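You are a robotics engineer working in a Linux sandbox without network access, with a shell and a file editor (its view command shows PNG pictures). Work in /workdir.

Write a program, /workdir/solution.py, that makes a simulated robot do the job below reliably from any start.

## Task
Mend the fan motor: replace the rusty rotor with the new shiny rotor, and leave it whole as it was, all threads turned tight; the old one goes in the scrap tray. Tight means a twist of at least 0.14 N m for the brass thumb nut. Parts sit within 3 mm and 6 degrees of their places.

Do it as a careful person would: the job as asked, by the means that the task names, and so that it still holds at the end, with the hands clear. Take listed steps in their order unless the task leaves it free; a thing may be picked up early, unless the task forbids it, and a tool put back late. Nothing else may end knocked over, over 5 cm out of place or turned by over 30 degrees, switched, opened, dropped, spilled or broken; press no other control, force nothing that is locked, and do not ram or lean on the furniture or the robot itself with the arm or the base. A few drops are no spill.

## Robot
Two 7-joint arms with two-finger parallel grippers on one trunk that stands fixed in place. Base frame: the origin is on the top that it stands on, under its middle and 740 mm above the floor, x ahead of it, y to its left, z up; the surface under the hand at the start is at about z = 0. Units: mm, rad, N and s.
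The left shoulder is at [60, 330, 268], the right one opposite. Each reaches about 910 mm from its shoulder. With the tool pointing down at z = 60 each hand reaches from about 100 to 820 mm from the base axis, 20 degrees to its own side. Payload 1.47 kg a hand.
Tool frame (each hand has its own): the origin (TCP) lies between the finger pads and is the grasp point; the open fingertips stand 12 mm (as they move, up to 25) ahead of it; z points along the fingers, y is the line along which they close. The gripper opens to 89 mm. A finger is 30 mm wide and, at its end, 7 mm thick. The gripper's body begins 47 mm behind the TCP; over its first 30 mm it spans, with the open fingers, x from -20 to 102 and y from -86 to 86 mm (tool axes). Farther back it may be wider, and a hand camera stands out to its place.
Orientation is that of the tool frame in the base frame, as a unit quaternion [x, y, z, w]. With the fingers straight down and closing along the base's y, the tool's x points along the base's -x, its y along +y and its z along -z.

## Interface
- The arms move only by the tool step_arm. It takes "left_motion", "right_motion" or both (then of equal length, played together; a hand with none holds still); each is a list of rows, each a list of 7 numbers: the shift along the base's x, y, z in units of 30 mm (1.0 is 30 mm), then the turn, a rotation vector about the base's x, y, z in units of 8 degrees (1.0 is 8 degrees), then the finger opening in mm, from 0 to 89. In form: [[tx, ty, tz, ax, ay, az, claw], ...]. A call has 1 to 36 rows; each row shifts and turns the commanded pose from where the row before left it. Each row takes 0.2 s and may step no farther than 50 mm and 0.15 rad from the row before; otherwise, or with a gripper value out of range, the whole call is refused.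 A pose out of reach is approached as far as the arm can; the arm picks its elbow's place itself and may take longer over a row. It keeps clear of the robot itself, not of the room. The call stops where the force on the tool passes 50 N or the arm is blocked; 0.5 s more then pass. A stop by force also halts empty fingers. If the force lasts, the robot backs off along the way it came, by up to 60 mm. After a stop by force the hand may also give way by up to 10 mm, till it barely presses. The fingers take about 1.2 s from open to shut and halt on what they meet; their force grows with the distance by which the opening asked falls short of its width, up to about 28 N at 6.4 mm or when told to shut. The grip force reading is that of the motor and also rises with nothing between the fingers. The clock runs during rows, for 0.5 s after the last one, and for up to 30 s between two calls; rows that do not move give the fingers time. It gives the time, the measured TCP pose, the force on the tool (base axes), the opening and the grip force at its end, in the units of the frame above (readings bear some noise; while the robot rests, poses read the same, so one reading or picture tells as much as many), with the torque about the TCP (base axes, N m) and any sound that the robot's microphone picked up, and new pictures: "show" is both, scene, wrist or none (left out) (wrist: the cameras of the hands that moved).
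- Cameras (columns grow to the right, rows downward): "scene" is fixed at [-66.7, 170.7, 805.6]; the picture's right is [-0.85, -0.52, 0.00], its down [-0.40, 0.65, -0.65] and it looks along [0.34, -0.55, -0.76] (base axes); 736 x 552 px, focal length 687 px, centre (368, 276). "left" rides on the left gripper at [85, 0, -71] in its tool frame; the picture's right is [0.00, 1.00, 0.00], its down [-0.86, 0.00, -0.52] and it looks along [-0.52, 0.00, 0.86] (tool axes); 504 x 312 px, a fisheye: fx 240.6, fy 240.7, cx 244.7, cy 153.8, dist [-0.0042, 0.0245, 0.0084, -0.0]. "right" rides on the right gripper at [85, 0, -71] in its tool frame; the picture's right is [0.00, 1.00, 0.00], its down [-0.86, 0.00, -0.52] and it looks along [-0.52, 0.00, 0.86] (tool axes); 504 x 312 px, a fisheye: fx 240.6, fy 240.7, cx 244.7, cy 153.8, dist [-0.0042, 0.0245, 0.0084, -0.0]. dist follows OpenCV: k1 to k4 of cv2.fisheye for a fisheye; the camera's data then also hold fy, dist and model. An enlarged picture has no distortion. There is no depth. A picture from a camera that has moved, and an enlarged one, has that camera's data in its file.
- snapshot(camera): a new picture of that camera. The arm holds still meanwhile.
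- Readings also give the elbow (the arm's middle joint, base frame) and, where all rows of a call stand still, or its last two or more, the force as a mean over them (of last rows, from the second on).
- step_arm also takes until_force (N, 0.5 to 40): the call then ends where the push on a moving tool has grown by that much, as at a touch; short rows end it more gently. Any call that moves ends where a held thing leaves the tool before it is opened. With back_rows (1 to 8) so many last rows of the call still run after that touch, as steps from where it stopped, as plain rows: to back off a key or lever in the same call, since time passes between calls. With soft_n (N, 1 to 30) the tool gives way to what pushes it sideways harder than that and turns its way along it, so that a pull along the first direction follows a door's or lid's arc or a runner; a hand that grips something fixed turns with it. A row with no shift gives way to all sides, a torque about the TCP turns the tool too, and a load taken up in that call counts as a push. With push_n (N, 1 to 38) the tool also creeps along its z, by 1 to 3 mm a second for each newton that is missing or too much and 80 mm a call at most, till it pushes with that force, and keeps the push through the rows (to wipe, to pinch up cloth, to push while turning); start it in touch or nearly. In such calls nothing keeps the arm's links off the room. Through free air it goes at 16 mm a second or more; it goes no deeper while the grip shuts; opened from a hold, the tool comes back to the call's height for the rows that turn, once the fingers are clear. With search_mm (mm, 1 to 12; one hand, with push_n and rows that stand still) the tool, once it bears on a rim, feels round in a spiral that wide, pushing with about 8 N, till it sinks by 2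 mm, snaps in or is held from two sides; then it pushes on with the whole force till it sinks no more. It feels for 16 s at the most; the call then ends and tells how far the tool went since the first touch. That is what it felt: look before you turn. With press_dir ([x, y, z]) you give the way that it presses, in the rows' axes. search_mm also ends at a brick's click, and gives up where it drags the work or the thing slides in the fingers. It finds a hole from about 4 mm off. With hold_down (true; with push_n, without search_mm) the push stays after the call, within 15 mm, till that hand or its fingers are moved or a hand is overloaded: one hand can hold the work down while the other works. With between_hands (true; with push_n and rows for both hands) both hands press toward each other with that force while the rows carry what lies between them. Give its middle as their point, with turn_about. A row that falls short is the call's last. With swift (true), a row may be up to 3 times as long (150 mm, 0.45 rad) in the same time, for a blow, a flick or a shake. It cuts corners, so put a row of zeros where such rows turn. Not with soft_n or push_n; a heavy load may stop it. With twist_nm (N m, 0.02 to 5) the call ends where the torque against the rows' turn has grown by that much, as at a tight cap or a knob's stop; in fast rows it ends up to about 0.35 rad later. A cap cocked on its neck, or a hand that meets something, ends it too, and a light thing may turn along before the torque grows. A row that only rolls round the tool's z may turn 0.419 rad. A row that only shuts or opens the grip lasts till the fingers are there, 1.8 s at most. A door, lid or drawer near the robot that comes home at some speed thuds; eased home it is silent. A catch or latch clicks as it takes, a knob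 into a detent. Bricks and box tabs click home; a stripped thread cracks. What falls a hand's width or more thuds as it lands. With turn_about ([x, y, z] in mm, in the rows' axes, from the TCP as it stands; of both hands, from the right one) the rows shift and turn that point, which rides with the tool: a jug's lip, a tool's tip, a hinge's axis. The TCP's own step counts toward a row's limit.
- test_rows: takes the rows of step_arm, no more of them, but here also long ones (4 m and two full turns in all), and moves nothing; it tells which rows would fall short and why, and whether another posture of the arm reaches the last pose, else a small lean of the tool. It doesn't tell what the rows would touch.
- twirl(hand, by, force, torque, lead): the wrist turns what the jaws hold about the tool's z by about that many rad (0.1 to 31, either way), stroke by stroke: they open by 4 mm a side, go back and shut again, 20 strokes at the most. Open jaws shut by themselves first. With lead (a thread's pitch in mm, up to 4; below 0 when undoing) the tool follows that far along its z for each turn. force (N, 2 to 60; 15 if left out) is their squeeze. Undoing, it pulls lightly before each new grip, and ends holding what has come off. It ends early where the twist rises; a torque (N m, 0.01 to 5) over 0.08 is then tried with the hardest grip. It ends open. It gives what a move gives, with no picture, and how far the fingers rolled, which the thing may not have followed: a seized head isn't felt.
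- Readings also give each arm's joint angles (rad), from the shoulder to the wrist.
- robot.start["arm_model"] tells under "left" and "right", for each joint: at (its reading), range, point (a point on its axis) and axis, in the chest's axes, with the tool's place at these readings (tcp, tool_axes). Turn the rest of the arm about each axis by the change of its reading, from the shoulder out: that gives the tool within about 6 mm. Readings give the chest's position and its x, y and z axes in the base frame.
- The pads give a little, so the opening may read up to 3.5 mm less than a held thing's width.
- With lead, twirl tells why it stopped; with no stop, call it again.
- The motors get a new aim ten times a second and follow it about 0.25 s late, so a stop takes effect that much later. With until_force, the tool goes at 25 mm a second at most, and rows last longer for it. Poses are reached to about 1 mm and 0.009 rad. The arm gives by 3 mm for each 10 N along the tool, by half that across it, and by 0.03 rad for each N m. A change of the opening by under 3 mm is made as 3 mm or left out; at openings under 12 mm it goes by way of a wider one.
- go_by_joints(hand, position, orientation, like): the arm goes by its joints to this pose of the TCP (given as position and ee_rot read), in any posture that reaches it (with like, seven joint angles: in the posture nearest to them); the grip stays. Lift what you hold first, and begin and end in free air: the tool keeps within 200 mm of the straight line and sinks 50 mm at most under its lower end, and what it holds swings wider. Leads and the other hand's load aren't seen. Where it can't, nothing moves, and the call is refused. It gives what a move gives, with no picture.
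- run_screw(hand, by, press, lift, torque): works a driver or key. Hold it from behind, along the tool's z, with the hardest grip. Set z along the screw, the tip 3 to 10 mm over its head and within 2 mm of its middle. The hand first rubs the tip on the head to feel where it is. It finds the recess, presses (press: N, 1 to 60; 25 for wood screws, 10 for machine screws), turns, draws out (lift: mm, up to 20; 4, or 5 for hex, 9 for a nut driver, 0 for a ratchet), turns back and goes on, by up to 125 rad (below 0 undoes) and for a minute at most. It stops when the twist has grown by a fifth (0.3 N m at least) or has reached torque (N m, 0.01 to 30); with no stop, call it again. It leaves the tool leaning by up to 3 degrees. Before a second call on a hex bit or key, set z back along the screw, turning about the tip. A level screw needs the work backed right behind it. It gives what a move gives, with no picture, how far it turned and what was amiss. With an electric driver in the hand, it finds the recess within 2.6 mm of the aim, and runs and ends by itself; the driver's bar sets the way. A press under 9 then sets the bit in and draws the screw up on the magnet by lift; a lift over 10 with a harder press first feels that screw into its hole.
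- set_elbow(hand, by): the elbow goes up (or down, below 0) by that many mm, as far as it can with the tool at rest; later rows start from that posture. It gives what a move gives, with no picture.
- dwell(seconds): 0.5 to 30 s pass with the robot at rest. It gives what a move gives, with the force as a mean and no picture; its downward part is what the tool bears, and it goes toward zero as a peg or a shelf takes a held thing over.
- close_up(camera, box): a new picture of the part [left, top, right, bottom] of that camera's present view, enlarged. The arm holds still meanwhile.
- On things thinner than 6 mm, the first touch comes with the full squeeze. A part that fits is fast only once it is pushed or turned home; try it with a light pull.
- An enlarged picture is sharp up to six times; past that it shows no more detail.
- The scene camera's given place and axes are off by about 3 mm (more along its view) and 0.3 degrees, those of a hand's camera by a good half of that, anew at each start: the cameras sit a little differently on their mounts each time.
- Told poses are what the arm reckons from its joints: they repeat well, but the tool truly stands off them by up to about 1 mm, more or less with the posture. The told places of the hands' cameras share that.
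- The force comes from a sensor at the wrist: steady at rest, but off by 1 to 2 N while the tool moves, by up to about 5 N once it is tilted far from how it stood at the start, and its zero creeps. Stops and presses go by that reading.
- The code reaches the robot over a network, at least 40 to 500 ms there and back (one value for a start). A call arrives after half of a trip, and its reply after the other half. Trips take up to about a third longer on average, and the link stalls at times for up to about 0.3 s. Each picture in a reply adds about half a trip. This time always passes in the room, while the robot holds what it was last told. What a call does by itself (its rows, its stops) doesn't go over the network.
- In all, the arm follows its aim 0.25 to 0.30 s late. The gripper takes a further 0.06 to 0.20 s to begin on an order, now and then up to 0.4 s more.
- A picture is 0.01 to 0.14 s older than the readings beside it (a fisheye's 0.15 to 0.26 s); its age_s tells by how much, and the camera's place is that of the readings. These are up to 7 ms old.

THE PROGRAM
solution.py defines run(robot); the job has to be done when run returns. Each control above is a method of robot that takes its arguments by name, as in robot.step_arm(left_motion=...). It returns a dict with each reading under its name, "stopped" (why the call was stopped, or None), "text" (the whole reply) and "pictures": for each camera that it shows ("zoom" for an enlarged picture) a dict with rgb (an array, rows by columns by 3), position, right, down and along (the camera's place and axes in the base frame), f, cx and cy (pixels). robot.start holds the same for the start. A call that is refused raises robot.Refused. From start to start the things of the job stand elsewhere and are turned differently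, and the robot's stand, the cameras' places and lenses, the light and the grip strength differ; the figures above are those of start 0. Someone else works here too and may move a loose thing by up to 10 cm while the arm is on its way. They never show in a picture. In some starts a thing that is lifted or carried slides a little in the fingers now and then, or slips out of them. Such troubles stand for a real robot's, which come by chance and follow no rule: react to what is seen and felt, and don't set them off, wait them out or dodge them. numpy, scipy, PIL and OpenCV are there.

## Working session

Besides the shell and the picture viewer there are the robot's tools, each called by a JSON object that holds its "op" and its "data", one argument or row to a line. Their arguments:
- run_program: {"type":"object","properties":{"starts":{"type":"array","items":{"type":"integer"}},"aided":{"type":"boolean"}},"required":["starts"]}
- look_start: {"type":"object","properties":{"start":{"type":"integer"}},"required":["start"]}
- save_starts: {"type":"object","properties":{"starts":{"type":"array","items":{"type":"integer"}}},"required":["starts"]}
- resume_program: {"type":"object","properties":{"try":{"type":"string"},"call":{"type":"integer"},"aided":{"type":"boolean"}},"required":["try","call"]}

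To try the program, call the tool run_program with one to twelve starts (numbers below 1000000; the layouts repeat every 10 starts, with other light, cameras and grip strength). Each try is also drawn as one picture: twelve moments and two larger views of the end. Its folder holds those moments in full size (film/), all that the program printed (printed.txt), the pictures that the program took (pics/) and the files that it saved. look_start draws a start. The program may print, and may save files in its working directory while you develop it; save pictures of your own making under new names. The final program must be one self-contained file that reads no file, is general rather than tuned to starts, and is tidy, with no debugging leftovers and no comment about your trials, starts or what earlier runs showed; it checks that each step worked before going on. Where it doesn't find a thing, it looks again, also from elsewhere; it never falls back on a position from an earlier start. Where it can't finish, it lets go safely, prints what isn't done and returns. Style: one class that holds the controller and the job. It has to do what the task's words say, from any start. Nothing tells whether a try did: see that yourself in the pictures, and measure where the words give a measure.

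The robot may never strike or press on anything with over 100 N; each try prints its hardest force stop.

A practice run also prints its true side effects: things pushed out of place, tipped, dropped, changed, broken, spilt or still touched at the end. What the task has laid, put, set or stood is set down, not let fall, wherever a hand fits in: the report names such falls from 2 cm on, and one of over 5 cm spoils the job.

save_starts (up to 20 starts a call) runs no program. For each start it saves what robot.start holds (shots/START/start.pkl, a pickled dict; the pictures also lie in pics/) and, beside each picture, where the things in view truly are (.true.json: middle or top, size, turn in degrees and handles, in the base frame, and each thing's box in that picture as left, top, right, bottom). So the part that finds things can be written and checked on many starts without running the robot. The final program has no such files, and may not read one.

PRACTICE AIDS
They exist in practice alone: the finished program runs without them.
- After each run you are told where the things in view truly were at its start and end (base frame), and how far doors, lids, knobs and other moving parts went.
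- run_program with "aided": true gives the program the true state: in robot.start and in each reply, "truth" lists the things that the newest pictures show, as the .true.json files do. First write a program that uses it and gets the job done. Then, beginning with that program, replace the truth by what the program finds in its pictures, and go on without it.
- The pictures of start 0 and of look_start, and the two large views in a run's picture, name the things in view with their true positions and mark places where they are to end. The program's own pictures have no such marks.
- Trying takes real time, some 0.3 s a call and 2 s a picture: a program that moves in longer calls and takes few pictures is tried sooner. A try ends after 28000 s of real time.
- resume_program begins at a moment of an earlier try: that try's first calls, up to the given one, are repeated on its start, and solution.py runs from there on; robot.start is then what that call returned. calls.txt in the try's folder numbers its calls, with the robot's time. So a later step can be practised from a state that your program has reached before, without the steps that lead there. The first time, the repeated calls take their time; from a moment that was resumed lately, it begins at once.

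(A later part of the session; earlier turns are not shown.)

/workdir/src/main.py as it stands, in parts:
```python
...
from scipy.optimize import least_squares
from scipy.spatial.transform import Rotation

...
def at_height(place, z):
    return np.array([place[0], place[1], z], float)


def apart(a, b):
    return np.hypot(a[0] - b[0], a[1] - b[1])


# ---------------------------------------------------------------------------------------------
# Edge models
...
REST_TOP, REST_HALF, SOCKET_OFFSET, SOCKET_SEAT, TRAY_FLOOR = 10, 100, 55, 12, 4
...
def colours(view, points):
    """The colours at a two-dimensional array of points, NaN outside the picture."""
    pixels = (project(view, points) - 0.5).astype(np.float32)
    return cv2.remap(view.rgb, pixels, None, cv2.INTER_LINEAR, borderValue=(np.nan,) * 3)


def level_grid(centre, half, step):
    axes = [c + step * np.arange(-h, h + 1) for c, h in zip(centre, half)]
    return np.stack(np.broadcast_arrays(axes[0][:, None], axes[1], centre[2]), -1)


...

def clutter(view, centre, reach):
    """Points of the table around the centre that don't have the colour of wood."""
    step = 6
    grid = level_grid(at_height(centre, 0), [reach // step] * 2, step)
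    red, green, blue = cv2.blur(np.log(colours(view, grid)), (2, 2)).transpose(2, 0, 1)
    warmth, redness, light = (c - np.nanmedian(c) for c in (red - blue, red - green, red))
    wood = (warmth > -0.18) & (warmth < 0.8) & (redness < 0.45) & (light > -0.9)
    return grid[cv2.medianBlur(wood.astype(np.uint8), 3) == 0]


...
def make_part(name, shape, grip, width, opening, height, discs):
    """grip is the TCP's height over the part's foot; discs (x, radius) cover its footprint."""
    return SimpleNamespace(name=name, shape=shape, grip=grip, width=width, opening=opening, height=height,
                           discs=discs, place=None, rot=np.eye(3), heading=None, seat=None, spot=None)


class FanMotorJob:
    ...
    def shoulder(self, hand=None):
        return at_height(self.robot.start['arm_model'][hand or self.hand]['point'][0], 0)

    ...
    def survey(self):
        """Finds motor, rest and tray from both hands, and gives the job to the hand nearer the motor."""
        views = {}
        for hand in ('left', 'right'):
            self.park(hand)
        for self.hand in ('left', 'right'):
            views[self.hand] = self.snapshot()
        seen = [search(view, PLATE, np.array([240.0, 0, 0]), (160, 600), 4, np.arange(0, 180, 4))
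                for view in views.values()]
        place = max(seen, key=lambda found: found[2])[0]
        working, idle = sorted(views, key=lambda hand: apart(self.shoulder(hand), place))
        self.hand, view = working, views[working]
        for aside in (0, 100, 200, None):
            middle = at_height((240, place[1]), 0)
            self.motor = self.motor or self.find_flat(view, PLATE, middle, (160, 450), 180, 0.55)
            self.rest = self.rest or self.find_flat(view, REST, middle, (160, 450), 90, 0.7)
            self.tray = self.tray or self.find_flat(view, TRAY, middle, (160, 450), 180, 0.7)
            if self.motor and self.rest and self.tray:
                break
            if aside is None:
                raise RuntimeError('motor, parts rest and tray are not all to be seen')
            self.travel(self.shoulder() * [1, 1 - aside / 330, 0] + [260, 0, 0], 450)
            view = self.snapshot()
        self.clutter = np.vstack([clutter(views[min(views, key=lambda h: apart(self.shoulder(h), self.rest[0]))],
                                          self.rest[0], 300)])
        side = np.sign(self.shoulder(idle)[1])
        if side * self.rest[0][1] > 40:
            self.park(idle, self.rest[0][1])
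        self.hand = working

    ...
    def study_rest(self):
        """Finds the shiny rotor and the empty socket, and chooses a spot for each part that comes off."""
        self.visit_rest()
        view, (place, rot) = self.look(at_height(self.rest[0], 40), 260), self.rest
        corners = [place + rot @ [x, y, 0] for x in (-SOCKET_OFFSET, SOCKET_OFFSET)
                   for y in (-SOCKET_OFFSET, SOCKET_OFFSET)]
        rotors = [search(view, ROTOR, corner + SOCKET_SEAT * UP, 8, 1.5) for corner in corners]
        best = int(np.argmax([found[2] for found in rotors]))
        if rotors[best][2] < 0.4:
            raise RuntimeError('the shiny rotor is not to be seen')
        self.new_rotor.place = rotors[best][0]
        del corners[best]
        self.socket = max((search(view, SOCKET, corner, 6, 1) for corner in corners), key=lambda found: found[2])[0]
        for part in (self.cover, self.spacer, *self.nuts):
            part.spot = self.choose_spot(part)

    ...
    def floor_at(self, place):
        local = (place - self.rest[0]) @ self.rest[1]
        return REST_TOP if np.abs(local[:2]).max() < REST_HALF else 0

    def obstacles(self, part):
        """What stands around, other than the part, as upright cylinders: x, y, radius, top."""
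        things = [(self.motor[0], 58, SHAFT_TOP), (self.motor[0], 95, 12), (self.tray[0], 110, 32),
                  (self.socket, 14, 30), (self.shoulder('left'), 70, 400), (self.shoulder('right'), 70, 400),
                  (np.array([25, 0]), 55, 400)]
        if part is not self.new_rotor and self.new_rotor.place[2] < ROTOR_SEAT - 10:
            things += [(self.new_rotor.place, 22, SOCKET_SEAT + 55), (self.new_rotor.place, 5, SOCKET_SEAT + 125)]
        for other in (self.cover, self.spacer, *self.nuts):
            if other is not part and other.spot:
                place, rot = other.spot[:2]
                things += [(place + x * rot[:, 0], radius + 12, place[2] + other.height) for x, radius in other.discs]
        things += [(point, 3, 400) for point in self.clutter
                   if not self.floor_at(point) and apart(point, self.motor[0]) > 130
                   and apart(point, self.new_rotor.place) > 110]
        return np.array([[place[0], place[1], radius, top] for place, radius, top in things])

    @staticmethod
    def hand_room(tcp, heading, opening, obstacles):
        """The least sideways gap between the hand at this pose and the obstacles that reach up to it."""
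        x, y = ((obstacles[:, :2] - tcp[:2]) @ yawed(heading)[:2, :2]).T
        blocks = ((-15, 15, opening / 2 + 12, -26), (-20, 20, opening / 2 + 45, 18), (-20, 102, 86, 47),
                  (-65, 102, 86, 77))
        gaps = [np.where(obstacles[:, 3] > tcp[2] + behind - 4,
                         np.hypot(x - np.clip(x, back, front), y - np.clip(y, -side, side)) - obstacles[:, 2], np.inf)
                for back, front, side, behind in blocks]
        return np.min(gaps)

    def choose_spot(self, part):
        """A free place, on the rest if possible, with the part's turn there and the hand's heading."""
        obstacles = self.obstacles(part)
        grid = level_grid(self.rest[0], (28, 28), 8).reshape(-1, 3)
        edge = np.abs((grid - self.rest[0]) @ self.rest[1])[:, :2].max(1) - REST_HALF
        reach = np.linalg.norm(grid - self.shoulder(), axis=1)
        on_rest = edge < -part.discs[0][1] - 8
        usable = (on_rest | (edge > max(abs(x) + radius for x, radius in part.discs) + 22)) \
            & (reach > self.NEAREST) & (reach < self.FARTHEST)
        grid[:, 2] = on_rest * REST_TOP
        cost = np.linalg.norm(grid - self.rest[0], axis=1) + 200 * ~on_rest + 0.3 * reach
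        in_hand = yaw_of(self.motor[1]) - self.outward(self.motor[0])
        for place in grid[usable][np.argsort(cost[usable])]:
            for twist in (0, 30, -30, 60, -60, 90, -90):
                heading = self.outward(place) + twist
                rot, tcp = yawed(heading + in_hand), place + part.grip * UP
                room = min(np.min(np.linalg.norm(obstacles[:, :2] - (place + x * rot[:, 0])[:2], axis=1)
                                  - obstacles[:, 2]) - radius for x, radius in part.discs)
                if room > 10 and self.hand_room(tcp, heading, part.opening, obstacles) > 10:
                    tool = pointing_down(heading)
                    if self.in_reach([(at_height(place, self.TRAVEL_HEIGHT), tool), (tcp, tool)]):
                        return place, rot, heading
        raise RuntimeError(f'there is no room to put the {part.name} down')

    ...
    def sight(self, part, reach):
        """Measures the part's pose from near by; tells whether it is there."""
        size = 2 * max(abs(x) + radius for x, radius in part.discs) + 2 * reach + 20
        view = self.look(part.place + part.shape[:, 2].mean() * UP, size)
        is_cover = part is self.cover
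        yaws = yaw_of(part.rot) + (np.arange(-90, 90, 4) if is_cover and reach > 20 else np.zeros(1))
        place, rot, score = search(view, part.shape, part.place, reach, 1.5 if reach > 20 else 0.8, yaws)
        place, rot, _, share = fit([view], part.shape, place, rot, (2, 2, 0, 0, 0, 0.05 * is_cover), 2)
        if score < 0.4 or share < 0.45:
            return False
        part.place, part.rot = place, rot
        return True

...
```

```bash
                       self.row()])
            if self.reading('contact_force')[2] - zero > -1.6 and self.gripping(nut):
                here = self.pose()[0]
                self.held = nut
                if not self.move(here + 14 * UP, pace=3, until_force=5):
                    return
                self.move(here)
            zero = self.regrip(nut, -2 * half, -self.PRELOAD)[0]
        raise RuntimeError(f'the {nut.name} does not come off')

    def screw_on(self, nut):
        self.visit_motor()
        self.check_in_hand()
        nut.place, nut.rot = self.seat_of(nut)
        half, seat = self.stroke_range(nut), nut.place
        self.lower_into(seat, nut.rot, STUD_TOP - NUT_SEAT, self.outward(seat) + half)
        advance, zero = self.PITCH * 2 * half / 360, 0
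        for _ in range(int(13 / advance)):
            if self.play([self.claw_row(0), self.row(-(advance + self.PRELOAD) * UP), *self.roll_rows(-2 * half),
                          self.row()], twist_nm=0.12):
                break
            lowest = seat[2] + nut.grip - self.pose()[0][2]
            self.regrip(nut, 2 * half, self.PRELOAD + max(lowest, 0))
        else:
            raise RuntimeError(f'the {nut.name} does not run down its stud')
        self.tighten(nut)

    def tighten(self, nut):
        here, facing = self.pose()
        back = wrap(self.outward(here) + 45 - yaw_of(facing))
        zero = self.regrip(nut, back, 0)[1]
        self.settle(nut.place + nut.grip * UP)
        self.play([self.claw_row(0), self.row()])
        twists = []
        for _ in range(12):
            self.play(self.roll_rows(-4), twist_nm=0.35)
            twists.append(self.reading('ft_torque')[2] - zero)
        self.play([self.claw_row(nut.opening), self.row()])
        self.move(at_height(here, SHAFT_TOP + 15), pace=20)
        self.sight(nut, 4)
        if np.mean(twists[-6:]) < self.TIGHT:
            print(f'the {nut.name} is not tight')

    # ---- the rusty rotor

    def scrap(self):
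        """Stands the rotor's foot in the tray and leans it over, pivoting in the pads, till it lies."""
        self.tray = self.follow('scrap tray', TRAY, self.tray, 260, 180, 0.45)
        place, rot = self.tray
        length, lean = 107, np.radians(20)
        plans = []
        for way in (rot[:, 0], -rot[:, 0]):
            for flip in (0, 180):
                heading = np.degrees(np.arctan2(way[1], way[0])) + flip
                facing = turn(np.cross(UP, way) * lean) @ pointing_down(heading)
                foot = place - 60 * way + TRAY_FLOOR * UP - 8 * facing[:, 2]
                path = [foot + (length * np.sin(a) + 6 * min((a - lean) / 0.2, 1)) * way
                        + max(length * np.cos(a) + 4 * np.sin(a), (length - 21) * np.cos(a) + 22 * np.sin(a)) * UP
                        for a in np.radians(np.arange(20, 81, 4))]
                plans.append((abs(wrap(heading - self.outward(place))), heading, facing, path))
        for _, heading, facing, path in sorted(plans, key=lambda plan: plan[0]):
            above = at_height(path[0], 200)
            if self.in_reach([(self.pose()[0], pointing_down(heading)), (above, facing), (path[0], facing),
                              (path[-1], facing), (at_height(path[-1], 200), facing)]):
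                break
        else:
            raise RuntimeError('the tray is out of reach')
        self.roll_to(heading)
        self.move(above, facing, pace=20)
        self.move(path[0] + 15 * UP, facing, pace=25)
        self.move(path[0] - 10 * UP, pace=3, until_force=1.5)
        self.play([self.row(b - a) for a, b in zip([self.pose()[0], *path[1:]], path[1:])], until_force=12)
        self.release()
        self.move(at_height(self.pose()[0], 200), pace=25)
        self.move(at_height(place, self.TRAVEL_HEIGHT), pointing_down(heading))
        self.roll_to(self.outward(place))
        search(self.look(place, 220), LYING_ROTOR, place, 80, 2, np.arange(0, 180, 10))

    # ---- the whole job

    def run(self):
        self.survey()
        self.calibrate()
        self.study_rest()
        for nut in self.nuts:
            self.unscrew(nut)
            self.put_aside()
        self.take_from_motor(self.cover, 60)
        self.put_aside()
        self.take_from_motor(self.spacer, 75)
        self.put_aside()
        self.old_rotor.seat = at_height(self.spacer.seat[0], ROTOR_SEAT), np.eye(3)
        self.take_from_motor(self.old_rotor, 60)
        self.scrap()
        self.new_rotor.seat = self.old_rotor.seat
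        self.pick_up(self.new_rotor, 25)
        self.put_in_motor(self.new_rotor, 60)
        self.pick_up(self.spacer)
        self.put_in_motor(self.spacer, SHAFT_TOP - SPACER_SEAT)
        self.pick_up(self.cover)
        self.put_in_motor(self.cover, 60)
        for nut in reversed(self.nuts):
            self.pick_up(nut)
            self.screw_on(nut)
        self.visit_motor()


def run(robot):
    FanMotorJob(robot).run()
EOF
cat > src/dev.py <<'EOF'


# ======================= development wrapper (never in the final file) =======================
import functools, traceback, time as _time, pickle as _pickle
np.set_printoptions(precision=2, suppress=True, linewidth=250)
_LOG = open('log.txt', 'w', buffering=1)
def _w(*a): print(*a, file=_LOG)
def _f(x):
    if isinstance(x, SimpleNamespace): return getattr(x, 'name', 'view')
    if isinstance(x, np.ndarray):
        if x.shape == (3, 3): return 'yaw%.1f/tilt%.1f' % (yaw_of(x), np.degrees(np.arccos(min(1, abs(x[2, 2])))))
        return str(x) if x.size < 8 else 'arr%d' % len(x)
    if isinstance(x, (tuple, list)): return '(' + ' '.join(_f(v) for v in x) + ')' if len(x) < 8 else 'list%d' % len(x)
    if isinstance(x, (float, np.floating)): return '%.2f' % x
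    return str(x)[:40]
class _Proxy:
    def __init__(s, robot):
        s.r = robot; s.start = robot.start; s.Refused = robot.Refused; s.n = 0; s.truth = {}; s.job = None; s.t0 = _time.time()
        s.note_truth(robot.start)
    def note_truth(s, r):
        seen = {}
        for t in r.get('truth') or []:
            if 'centre' in t and t['name'] not in ('blue work t-shirt',):
                seen.setdefault(t['name'], []).append((*[int(v) for v in t['centre']], int(t['yaw']), t.get('tilt')))
        for k, v in seen.items():
            if not set(v) <= set(s.truth.get(k, [])):
                _w('        T', k, ' '.join(str(x).replace(' ', '') for x in v)); s.truth[k] = v
    def __getattr__(s, name):
        def call(**kw):
            try: r = getattr(s.r, name)(**kw)
            except s.Refused as e:
                _w('      REFUSED', name, str(e)[:300]); raise
            s.n += 1; h = s.job.hand
            extra = {k: v for k, v in kw.items() if k in ('until_force', 'twist_nm', 'push_n', 'search_mm', 'box', 'by')}
            rows = kw.get(h + '_motion')
            if name == 'test_rows': _w('   %3d test' % s.n, r['text'][:160].replace('\n', ' '))
            elif name in ('snapshot', 'close_up'): _w('   %3d' % s.n, name, kw.get('box', ''))
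            else:
                R = Rotation.from_quat(r[h + '_ee_rot']).as_matrix()
                txt = [l for l in r['text'].split('\n') if not l.startswith(('left_', 'right_', 'chest', 't:', 'stops so far', 'truth')) and l.strip()]
                _w('   %3d %s%s t%.1f r%.0f' % (s.n, name[:4], len(rows) if rows else '', r['t'], _time.time() - s.t0), np.array(r[h + '_position']), _f(R), 'F', np.array(r[h + '_contact_force']), 'T', np.array(r[h + '_ft_torque']), 'op', r[h + '_opening'], r[h + '_grip_force'], 'q3 %.2f' % r[h + '_joint angles'][2], extra or '', ' | '.join(txt)[:330])
            s.note_truth(r)
            return r
        return call
def _trace(fn, name, skip=0, enter=False):
    @functools.wraps(fn)
    def g(*a, **k):
        if enter: _w('==', name, *[_f(x) for x in a[skip:]])
        out = fn(*a, **k)
        if out is not None: _w('      ->', name, *([] if enter else [_f(x) for x in a[skip:][:3]]), '=>', _f(out))
        return out
    return g
search = _trace(search, 'search', 1); fit = _trace(fit, 'fit', 1)
for _n in ('survey calibrate study_rest choose_spot sight close_on release take_from_motor pick_up put_aside check_in_hand lower_into put_in_motor stroke_range unscrew screw_on tighten scrap visit_motor visit_rest recover'.split()):
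    if hasattr(FanMotorJob, _n): setattr(FanMotorJob, _n, _trace(getattr(FanMotorJob, _n), _n, 1, True))
def run(robot):
    p = _Proxy(robot); p.job = FanMotorJob(p)
    try: p.job.run()
    except Exception:
        _w(traceback.format_exc()); print(traceback.format_exc()[-600:])
    print('calls', p.n, 't', p.job.reply['t'], 'real', round(_time.time() - p.t0))
EOF
cat > mk.sh <<'EOF'
#!/bin/bash
cd /workdir
if [ "$1" = final ]; then cp src/main.py solution.py; else cat src/main.py src/dev.py > solution.py; fi
python -m py_compile solution.py && wc -l solution.py
EOF
chmod +x mk.sh; ./mk.sh dev
cat > tmp/t4.py <<'EOF'
import sys,glob,time,pickle; sys.path[:0]=['/workdir','/workdir/src']
from util import *; from main import *
class Rb: pass
ims=[]
for s in (20,21,22,23,24,25,26,27,28,19):
    L=LAY[s%10]
    rb=Rb(); rb.start=pickle.load(open(f'shots/{s%20}/start.pkl','rb'))
    j=FanMotorJob(rb); j.hand='left' if L[0][1]>0 else 'right'
    V={h:make_view(load(glob.glob(f'runs/011_start{s}/pics/00[45]_{h}.png')[0]),np.zeros(6)) for h in('left','right')}
    mid=at_height((240,L[0][1]),0); v=V[j.hand]
    j.motor=j.find_flat(v,PLATE,mid,(160,450),180,.55); j.rest=j.find_flat(v,REST,mid,(160,450),90,.7); j.tray=j.find_flat(v,TRAY,mid,(160,450),180,.7)
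    print(s,[None if a is None else ((a[0][:2]-b[:2]).round(1).tolist(),round(wrap(yaw_of(a[1])-b[2],90),1)) for a,b in((j.motor,L[0]),(j.rest,L[1]),(j.tray,L[3]))])
    vv=V[min(V,key=lambda h:apart(j.shoulder(h),j.rest[0]))]
    j.clutter=clutter(vv,j.rest[0],300)
    j.new_rotor.place=at_height(L[2],12); j.socket=at_height(L[1],0)+yawed(L[1][2])@[-55,55,0]
    j.in_reach=lambda p:True
    t=time.time()
    g=level_grid(at_height(j.rest[0],0),(150,150),2); im=np.nan_to_num(colours(vv,g)-12).clip(0,255).astype(np.uint8)[::-1,::-1].copy()
    px=lambda p:(int(150-(p[1]-j.rest[0][1])/2),int(150-(p[0]-j.rest[0][0])/2))
    for p in j.clutter: cv2.circle(im,px(p),0,(255,0,255),-1)
    for part in (j.cover,j.spacer,*j.nuts):
        try: part.spot=j.choose_spot(part)
        except RuntimeError as e: print(e); continue
        pl,r,h=part.spot
        for x,rad in part.discs: cv2.circle(im,px(pl+x*r[:,0]),int(rad/2),(0,255,0),1)
        cv2.line(im,px(pl),px(pl+50*yawed(h)[:,0]),(0,0,255),1)
    print('   %.1fs'%(time.time()-t)); ims.append(im)
grid(ims,5,'tmp/a.png')
EOF
python tmp/t4.py
```

```text
892 solution.py
20 [([0.8, -3.3], np.float64(-0.2)), ([2.6, -6.0], np.float64(0.1)), ([6.0, 0.5], np.float64(0.0))]
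   1.0s
21 [([-0.3, 0.6], np.float64(-0.5)), ([2.0, -1.7], np.float64(-0.1)), ([4.0, -0.8], np.float64(0.2))]
there is no room to put the second nut down
   4.0s
22 [([1.0, 1.5], np.float64(0.4)), ([2.8, 0.8], np.float64(0.3)), ([-1.3, 3.7], np.float64(0.1))]
   1.1s
23 [([1.7, -0.9], np.float64(-0.4)), ([5.6, -4.2], np.float64(0.1)), ([-1.7, -2.3], np.float64(-0.7))]
   0.9s
24 [([-0.0, -4.0], np.float64(0.6)), ([1.3, -1.3], np.float64(-0.2)), ([-0.0, -5.9], np.float64(0.1))]
   0.7s
25 [([-0.8, -0.3], np.float64(0.1)), ([1.8, -0.4], np.float64(-0.1)), ([-1.9, -1.7], np.float64(-0.3))]
   1.5s
26 [([1.1, 1.1], np.float64(-0.3)), ([2.7, -0.6], np.float64(-0.0)), ([-2.7, -0.6], np.float64(-0.1))]
   1.7s
27 [([0.4, -1.5], np.float64(0.3)), ([3.4, -2.1], np.float64(-0.5)), ([-0.5, -4.3], np.float64(0.5))]
   1.9s
28 [([-0.3, 1.6], np.float64(-0.1)), ([2.8, -0.4], np.float64(-0.3)), ([1.8, 2.0], np.float64(-0.2))]
   1.0s
19 [([-1.4, -0.0], np.float64(-0.5)), ([0.9, 0.9], np.float64(-0.8)), ([-2.4, -0.4], np.float64(-3.3))]
there is no room to put the second nut down
   2.3s
```

View /workdir/tmp/a.png

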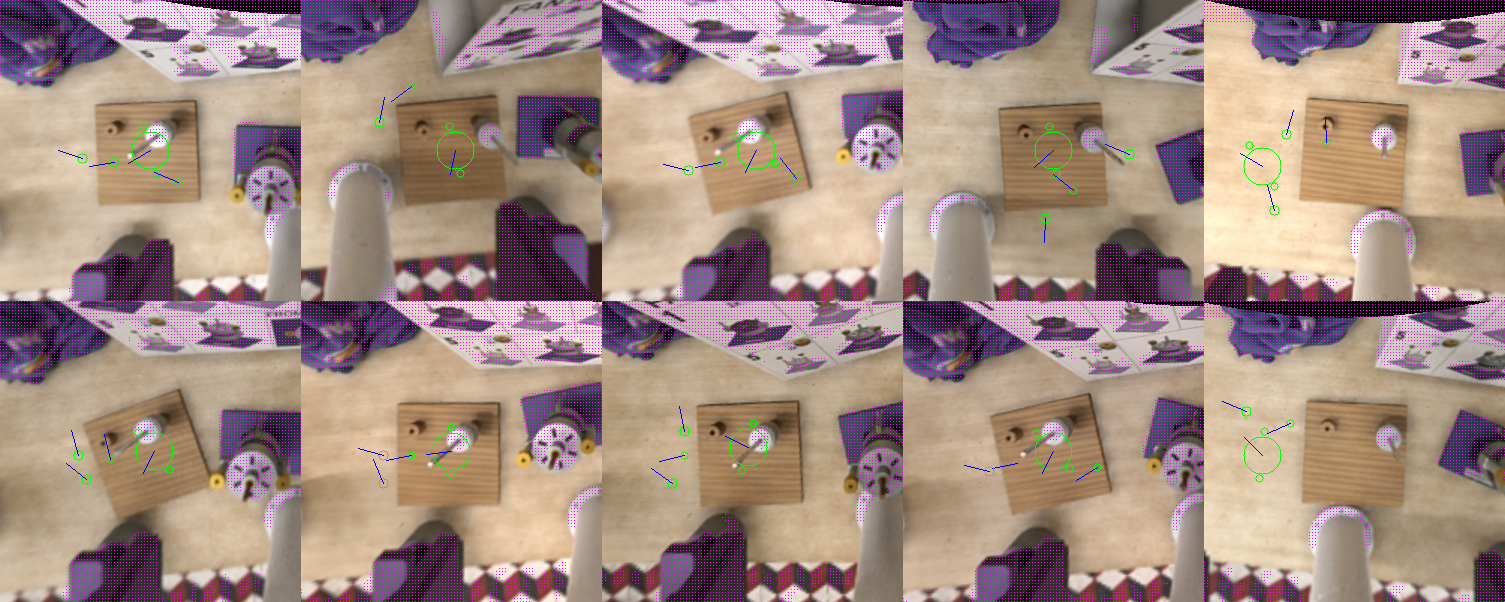

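```bash
cd /workdir && python - <<'EOF'
s=open('src/main.py').read()
a=s.index("def clutter(view"); b=s.index("# ------",a)
s=s[:a]+'''def clutter(views, centre, reach):
    """Points of the table around the centre that have the colour of wood in none of the views."""
    step, bare = 6, False
    grid = level_grid(at_height(centre, 0), [reach // step] * 2, step)
    for view in views:
        red, green, blue = cv2.blur(np.log(colours(view, grid)), (2, 2)).transpose(2, 0, 1)
        warmth, redness, light = (c - np.nanpercentile(c, 60) for c in (red - blue, red - green, red))
        wood = (warmth > -0.15) & (warmth < 0.8) & (redness < 0.45) & (light > -0.7)
        bare = bare | cv2.erode(wood.astype(np.uint8), np.ones((3, 3), np.uint8))
    return grid[bare == 0]


'''+s[b:]
s=s.replace('''        self.clutter = np.vstack([clutter(views[min(views, key=lambda h: apart(self.shoulder(h), self.rest[0]))],
                                          self.rest[0], 300)])
''','''        self.clutter = clutter(views.values(), self.rest[0], 360)
''')
s=s.replace("for part in (self.cover, self.spacer, *self.nuts):\n            part.spot = self.choose","for part in (self.spacer, self.cover, *self.nuts):\n            part.spot = self.choose")
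s=s.replace("level_grid(self.rest[0], (28, 28), 8)","level_grid(self.rest[0], (32, 32), 8)")
s=s.replace("radius + 12, place[2] + other.height)","radius + 8, place[2] + other.height)")
s=s.replace('''        things += [(point, 3, 400) for point in self.clutter
                   if not self.floor_at(point) and apart(point, self.motor[0]) > 130
                   and apart(point, self.new_rotor.place) > 110]
        return np.array([[place[0], place[1], radius, top] for place, radius, top in things])
''','''        unknown = [(point, 0, 400) for point in self.clutter
                   if not self.floor_at(point) and all(apart(point, thing[0]) > thing[1] + 25 for thing in things)]
        return np.array([[place[0], place[1], radius, top] for place, radius, top in things + unknown])
''')
s=s.replace("cost = np.linalg.norm(grid - self.rest[0], axis=1) + 200 * ~on_rest + 0.3 * reach","cost = np.where(on_rest, -edge, 200 + edge) + 0.2 * reach")
open('src/main.py','w').write(s)
t=open('tmp/t4.py').read()
t=t.replace("clutter(vv,j.rest[0],300)","clutter(V.values(),j.rest[0],360)").replace("(j.cover,j.spacer,*j.nuts)","(j.spacer,j.cover,*j.nuts)").replace("    print(s,[None","    0 and print(s,[None")
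open('tmp/t4.py','w').write(t)
EOF
python tmp/t4.py | tr '\n' ' '
```

```text
   1.6s there is no room to put the second nut down    7.0s    3.1s    1.4s    1.0s    2.0s    3.1s    2.9s    2.9s    4.4s 
```

View /workdir/tmp/a.png

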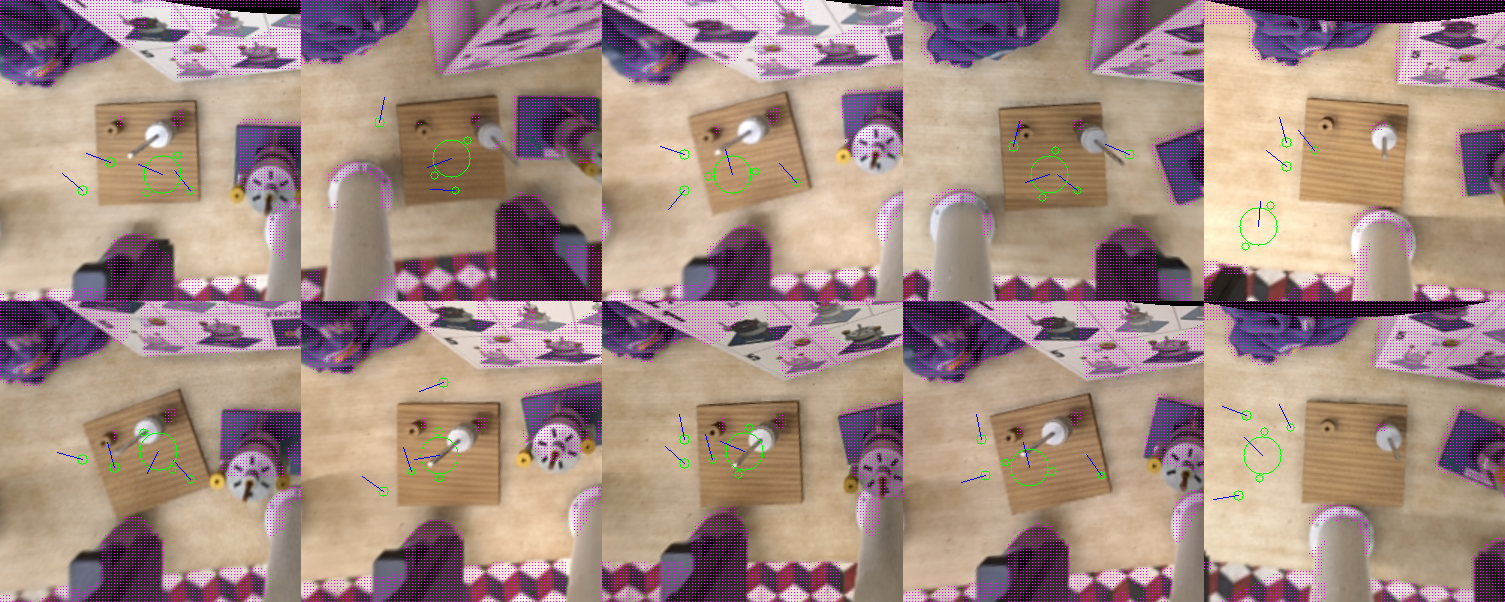

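```bash
cd /workdir && python - <<'EOF'
s=open('src/main.py').read()
s=s.replace('''        blocks = ((-15, 15, opening / 2 + 12, -26), (-20, 20, opening / 2 + 45, 18), (-20, 102, 86, 47),
                  (-65, 102, 86, 77))''','''        blocks = ((-15, 15, opening / 2 + 12, -26), (-20, 20, opening / 2 + 45, 18), (0, 102, 35, 47),
                  (-65, 65, 70, 77))''')
s=s.replace("level_grid(self.rest[0], (32, 32), 8)","level_grid(self.rest[0], (28, 56), 8)")
s=s.replace("grid = level_grid(at_height(centre, 0), [reach // step] * 2, step)","grid = level_grid(at_height(centre, 0), np.array(reach) // step, step)")
s=s.replace("clutter(views.values(), self.rest[0], 360)","clutter(views.values(), self.rest[0], (340, 560))")
a=s.index("        reach = np.linalg.norm(grid - self.shoulder()"); b=s.index("        grid[:, 2] = on_rest")
s=s[:a]+'''        arm = grid - self.shoulder()
        reach = np.linalg.norm(arm, axis=1)
        past_trunk = self.shoulder() + arm * np.clip(-arm @ self.shoulder() / reach ** 2, 0, 1)[:, None]
        on_rest = edge < -part.discs[0][1] - 8
        usable = (on_rest | (edge > part.radius + 22)) & (reach > self.NEAREST) & (reach < self.FARTHEST)
        usable &= (np.linalg.norm(past_trunk, axis=1) > 125) & (grid[:, 0] > 100)
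        usable &= KDTree(obstacles[:, :2]).query(grid[:, :2])[0] > part.radius + 25
'''+s[b:]
s=s.replace("from scipy.spatial.transform","from scipy.spatial import KDTree\nfrom scipy.spatial.transform")
s=s.replace("discs=discs, place=None,","discs=discs, radius=max(abs(x) + radius for x, radius in discs),\n                           place=None,")
s=s.replace("2 * max(abs(x) + radius for x, radius in part.discs)","2 * part.radius")
s=s.replace("for twist in (0, 30, -30, 60, -60, 90, -90):","for twist in (0, 30, -30, 60, -60, 90, -90, 120, -120):")
s=s.replace('''        unknown = [(point, 0, 400) for point in self.clutter
                   if not self.floor_at(point) and all(apart(point, thing[0]) > thing[1] + 25 for thing in things)]
        return np.array([[place[0], place[1], radius, top] for place, radius, top in things + unknown])
''','''        known = np.array([[place[0], place[1], radius, top] for place, radius, top in things])
        unknown = self.clutter[self.floor_at(self.clutter) == 0, :2]
        unknown = unknown[(np.linalg.norm(unknown[:, None] - known[:, :2], axis=2) > known[:, 2] + 25).all(1)]
        return np.vstack([known, np.c_[unknown, np.tile([0, 400], (len(unknown), 1))]])
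''')
s=s.replace("        return REST_TOP if np.abs(local[:2]).max() < REST_HALF else 0","        return REST_TOP * (np.abs(local[..., :2]).max(-1) < REST_HALF)")
open('src/main.py','w').write(s)
t=open('tmp/t4.py').read()
t=t.replace("clutter(V.values(),j.rest[0],360)","clutter(V.values(),j.rest[0],(340,560))").replace("(150,150),2)","(150,250),2)").replace("int(150-(p[1]","int(250-(p[1]").replace("grid(ims,5","grid(ims,3")
open('tmp/t4.py','w').write(t)
EOF
python tmp/t4.py | tr '\n' ' '
```

```text
   1.0s    2.0s    0.7s    0.6s    0.5s    1.5s    0.9s    1.0s    0.6s    2.4s 
```

View /workdir/tmp/a.png

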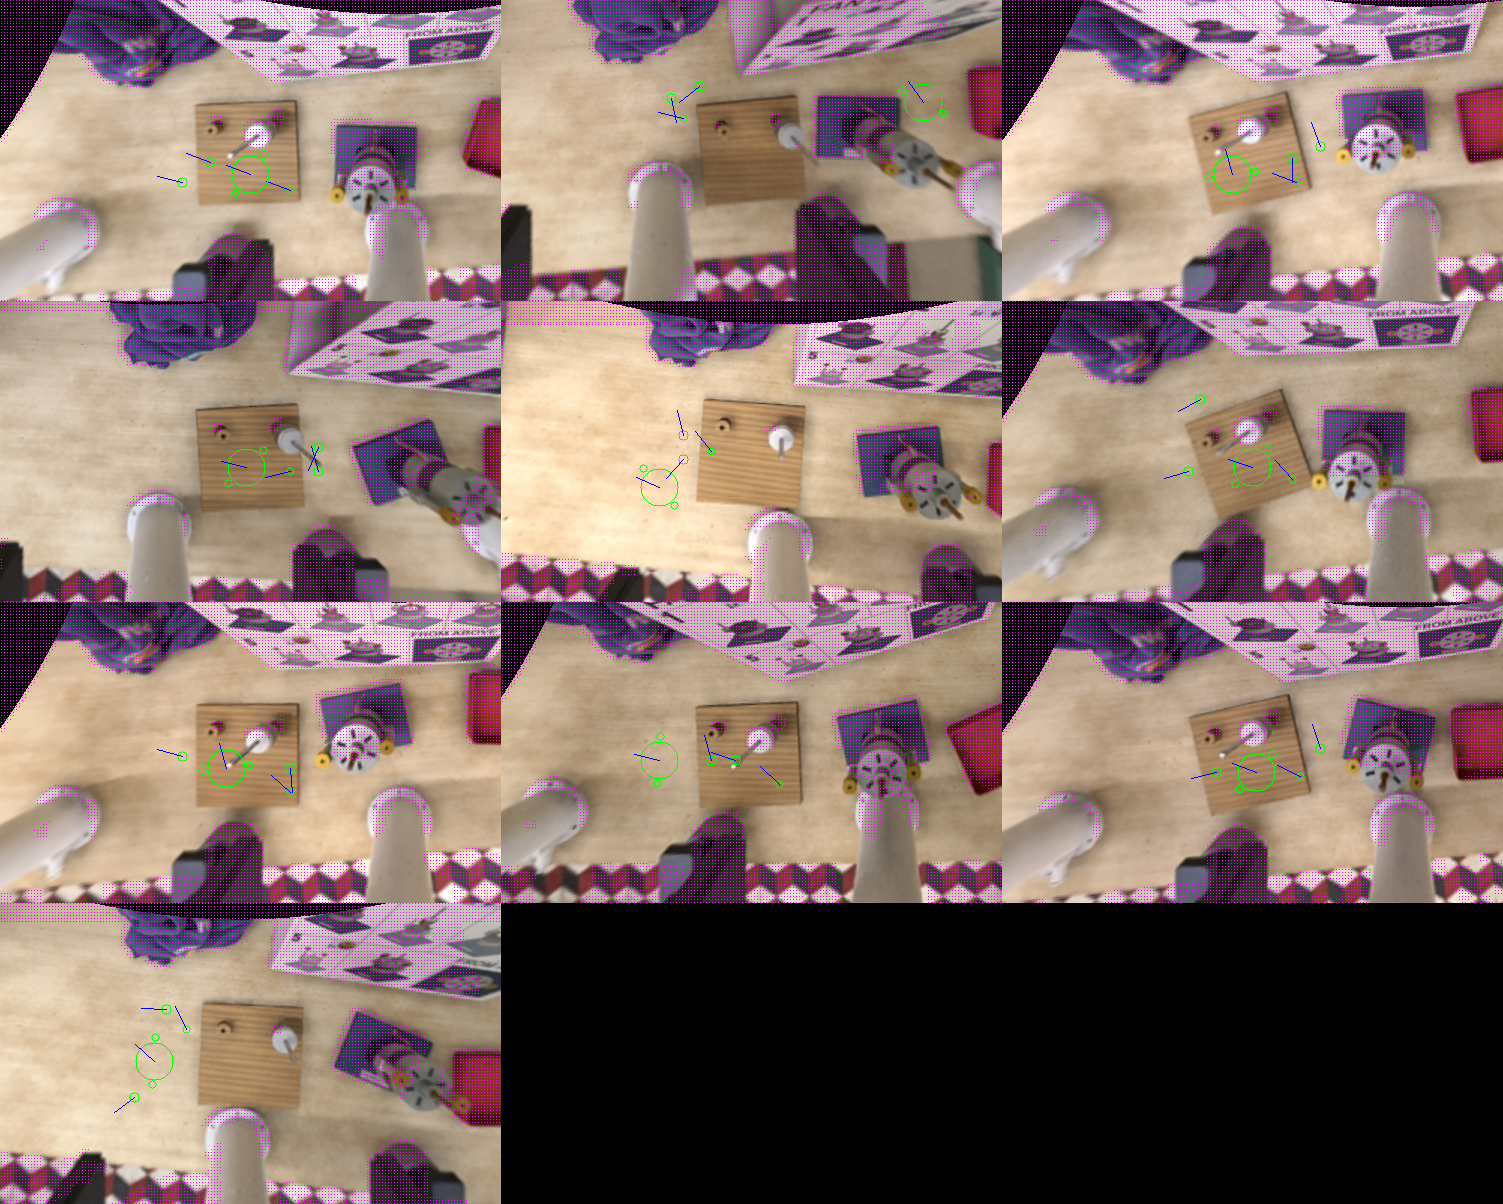

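```bash
cd /workdir && ./mk.sh dev
```

```text
898 solution.py
```

{"op": "run_program", "data": {
  "starts": [30,9],
  "aided": true
}}

```text
start 30: the program ran to its end; ended at 638 s after 356 calls; force stops 0; side effects: none; picture: runs/012_start30/film.png
truly, at the start (base frame, mm): fan motor body middle [207.0, -288.0, 63.0], turned -92.0 degrees; shiny rotor middle [272.0, -86.0, 75.0], turned -88.0 degrees; motor end cover middle [207.0, -288.0, 111.0], turned -92.0 degrees; brass thumb nut middle [209.0, -241.0, 122.0], turned -92.0 degrees; brass thumb nut middle [206.0, -336.0, 122.0], turned -92.0 degrees; rusty rotor middle [207.0, -288.0, 103.0], turned -92.0 degrees; scrap tray top [231.0, -563.0, 4.0], turned -109.0 degrees; fan motor leaflet middle [473.0, -287.0, 133.0], turned -84.0 degrees; blue work t-shirt middle [464.0, 145.0, 43.0], its own corners (two of the hem, then the upper outer ends) [[587.0, 86.0, 2.0], [471.0, 148.0, 1.0], [486.0, 278.0, 1.0], [481.0, 35.0, 1.0]], the middle of its top edge [345.0, 170.0, 4.0], 14% lying open; scrap tray middle [231.0, -563.0, 16.0], turned -109.0 degrees; motor parts rest middle [215.0, -34.0, 15.0], turned -88.0 degrees
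truly, at the end (base frame, mm): fan motor body middle [208.0, -289.0, 63.0], turned -92.0 degrees; shiny rotor middle [208.0, -288.0, 103.0], turned -120.0 degrees; motor end cover middle [208.0, -288.0, 111.0], turned -92.0 degrees; brass thumb nut middle [249.0, -150.0, 11.0], turned -111.0 degrees; brass thumb nut middle [206.0, -337.0, 122.0], turned 38.0 degrees; rusty rotor middle [236.0, -544.0, 26.0], turned 161.0 degrees; scrap tray top [231.0, -563.0, 4.0], turned -109.0 degrees; fan motor leaflet middle [473.0, -287.0, 133.0], turned -84.0 degrees; motor parts rest middle [215.0, -33.0, 15.0], turned -88.0 degrees; scrap tray middle [231.0, -563.0, 16.0], turned -109.0 degrees; blue work t-shirt middle [464.0, 145.0, 43.0], its own corners (two of the hem, then the upper outer ends) [[587.0, 86.0, 2.0], [471.0, 148.0, 1.0], [486.0, 278.0, 1.0], [481.0, 35.0, 1.0]], the middle of its top edge [345.0, 170.0, 4.0], 14% lying open
the first nut is not tight
calls 356 t 637.4 real 901

start 9: the program ran to its end; ended at 756 s after 365 calls; force stops 0; side effects: none; picture: runs/012_start9/film.png
truly, at the start (base frame, mm): fan motor body middle [226.0, 43.0, 63.0], turned -112.0 degrees; shiny rotor middle [277.0, 247.0, 75.0], turned -92.0 degrees; motor end cover middle [226.0, 43.0, 111.0], turned -112.0 degrees; brass thumb nut middle [245.0, 88.0, 122.0], turned -112.0 degrees; brass thumb nut middle [208.0, -1.0, 122.0], turned -112.0 degrees; rusty rotor middle [226.0, 43.0, 103.0], turned -112.0 degrees; scrap tray top [169.0, -186.0, 4.0], turned -90.0 degrees; fan motor leaflet middle [459.0, 43.0, 133.0], turned -99.0 degrees; motor parts rest middle [224.0, 305.0, 15.0], turned -92.0 degrees
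truly, at the end (base frame, mm): fan motor body middle [227.0, 44.0, 63.0], turned -112.0 degrees; shiny rotor middle [227.0, 43.0, 103.0], turned -132.0 degrees; motor end cover middle [227.0, 44.0, 111.0], turned -112.0 degrees; brass thumb nut middle [358.0, 98.0, 8.0], turned 169.0 degrees; brass thumb nut middle [208.0, -1.0, 123.0], turned 39.0 degrees; rusty rotor middle [169.0, -166.0, 26.0], turned 180.0 degrees; scrap tray top [169.0, -186.0, 4.0], turned -90.0 degrees; fan motor leaflet middle [459.0, 43.0, 133.0], turned -99.0 degrees; motor parts rest middle [224.0, 305.0, 15.0], turned -92.0 degrees; scrap tray middle [169.0, -186.0, 16.0], turned -90.0 degrees
Traceback (most recent call last):
  File "solution.py", line 895, in run
    try: p.job.run()
         ~~~~~~~~~^^
  File "solution.py", line 832, in run
    self.screw_on(nut)
    ~~~~~~~~~~~~~^^^^^
  File "solution.py", line 886, in g
    out = fn(*a, **k)
  File "solution.py", line 753, in screw_on
    raise RuntimeError(f'the {nut.name} does not run down its stud')
RuntimeError: the first nut does not run down its stud

calls 363 t 755.6 real 1094
```

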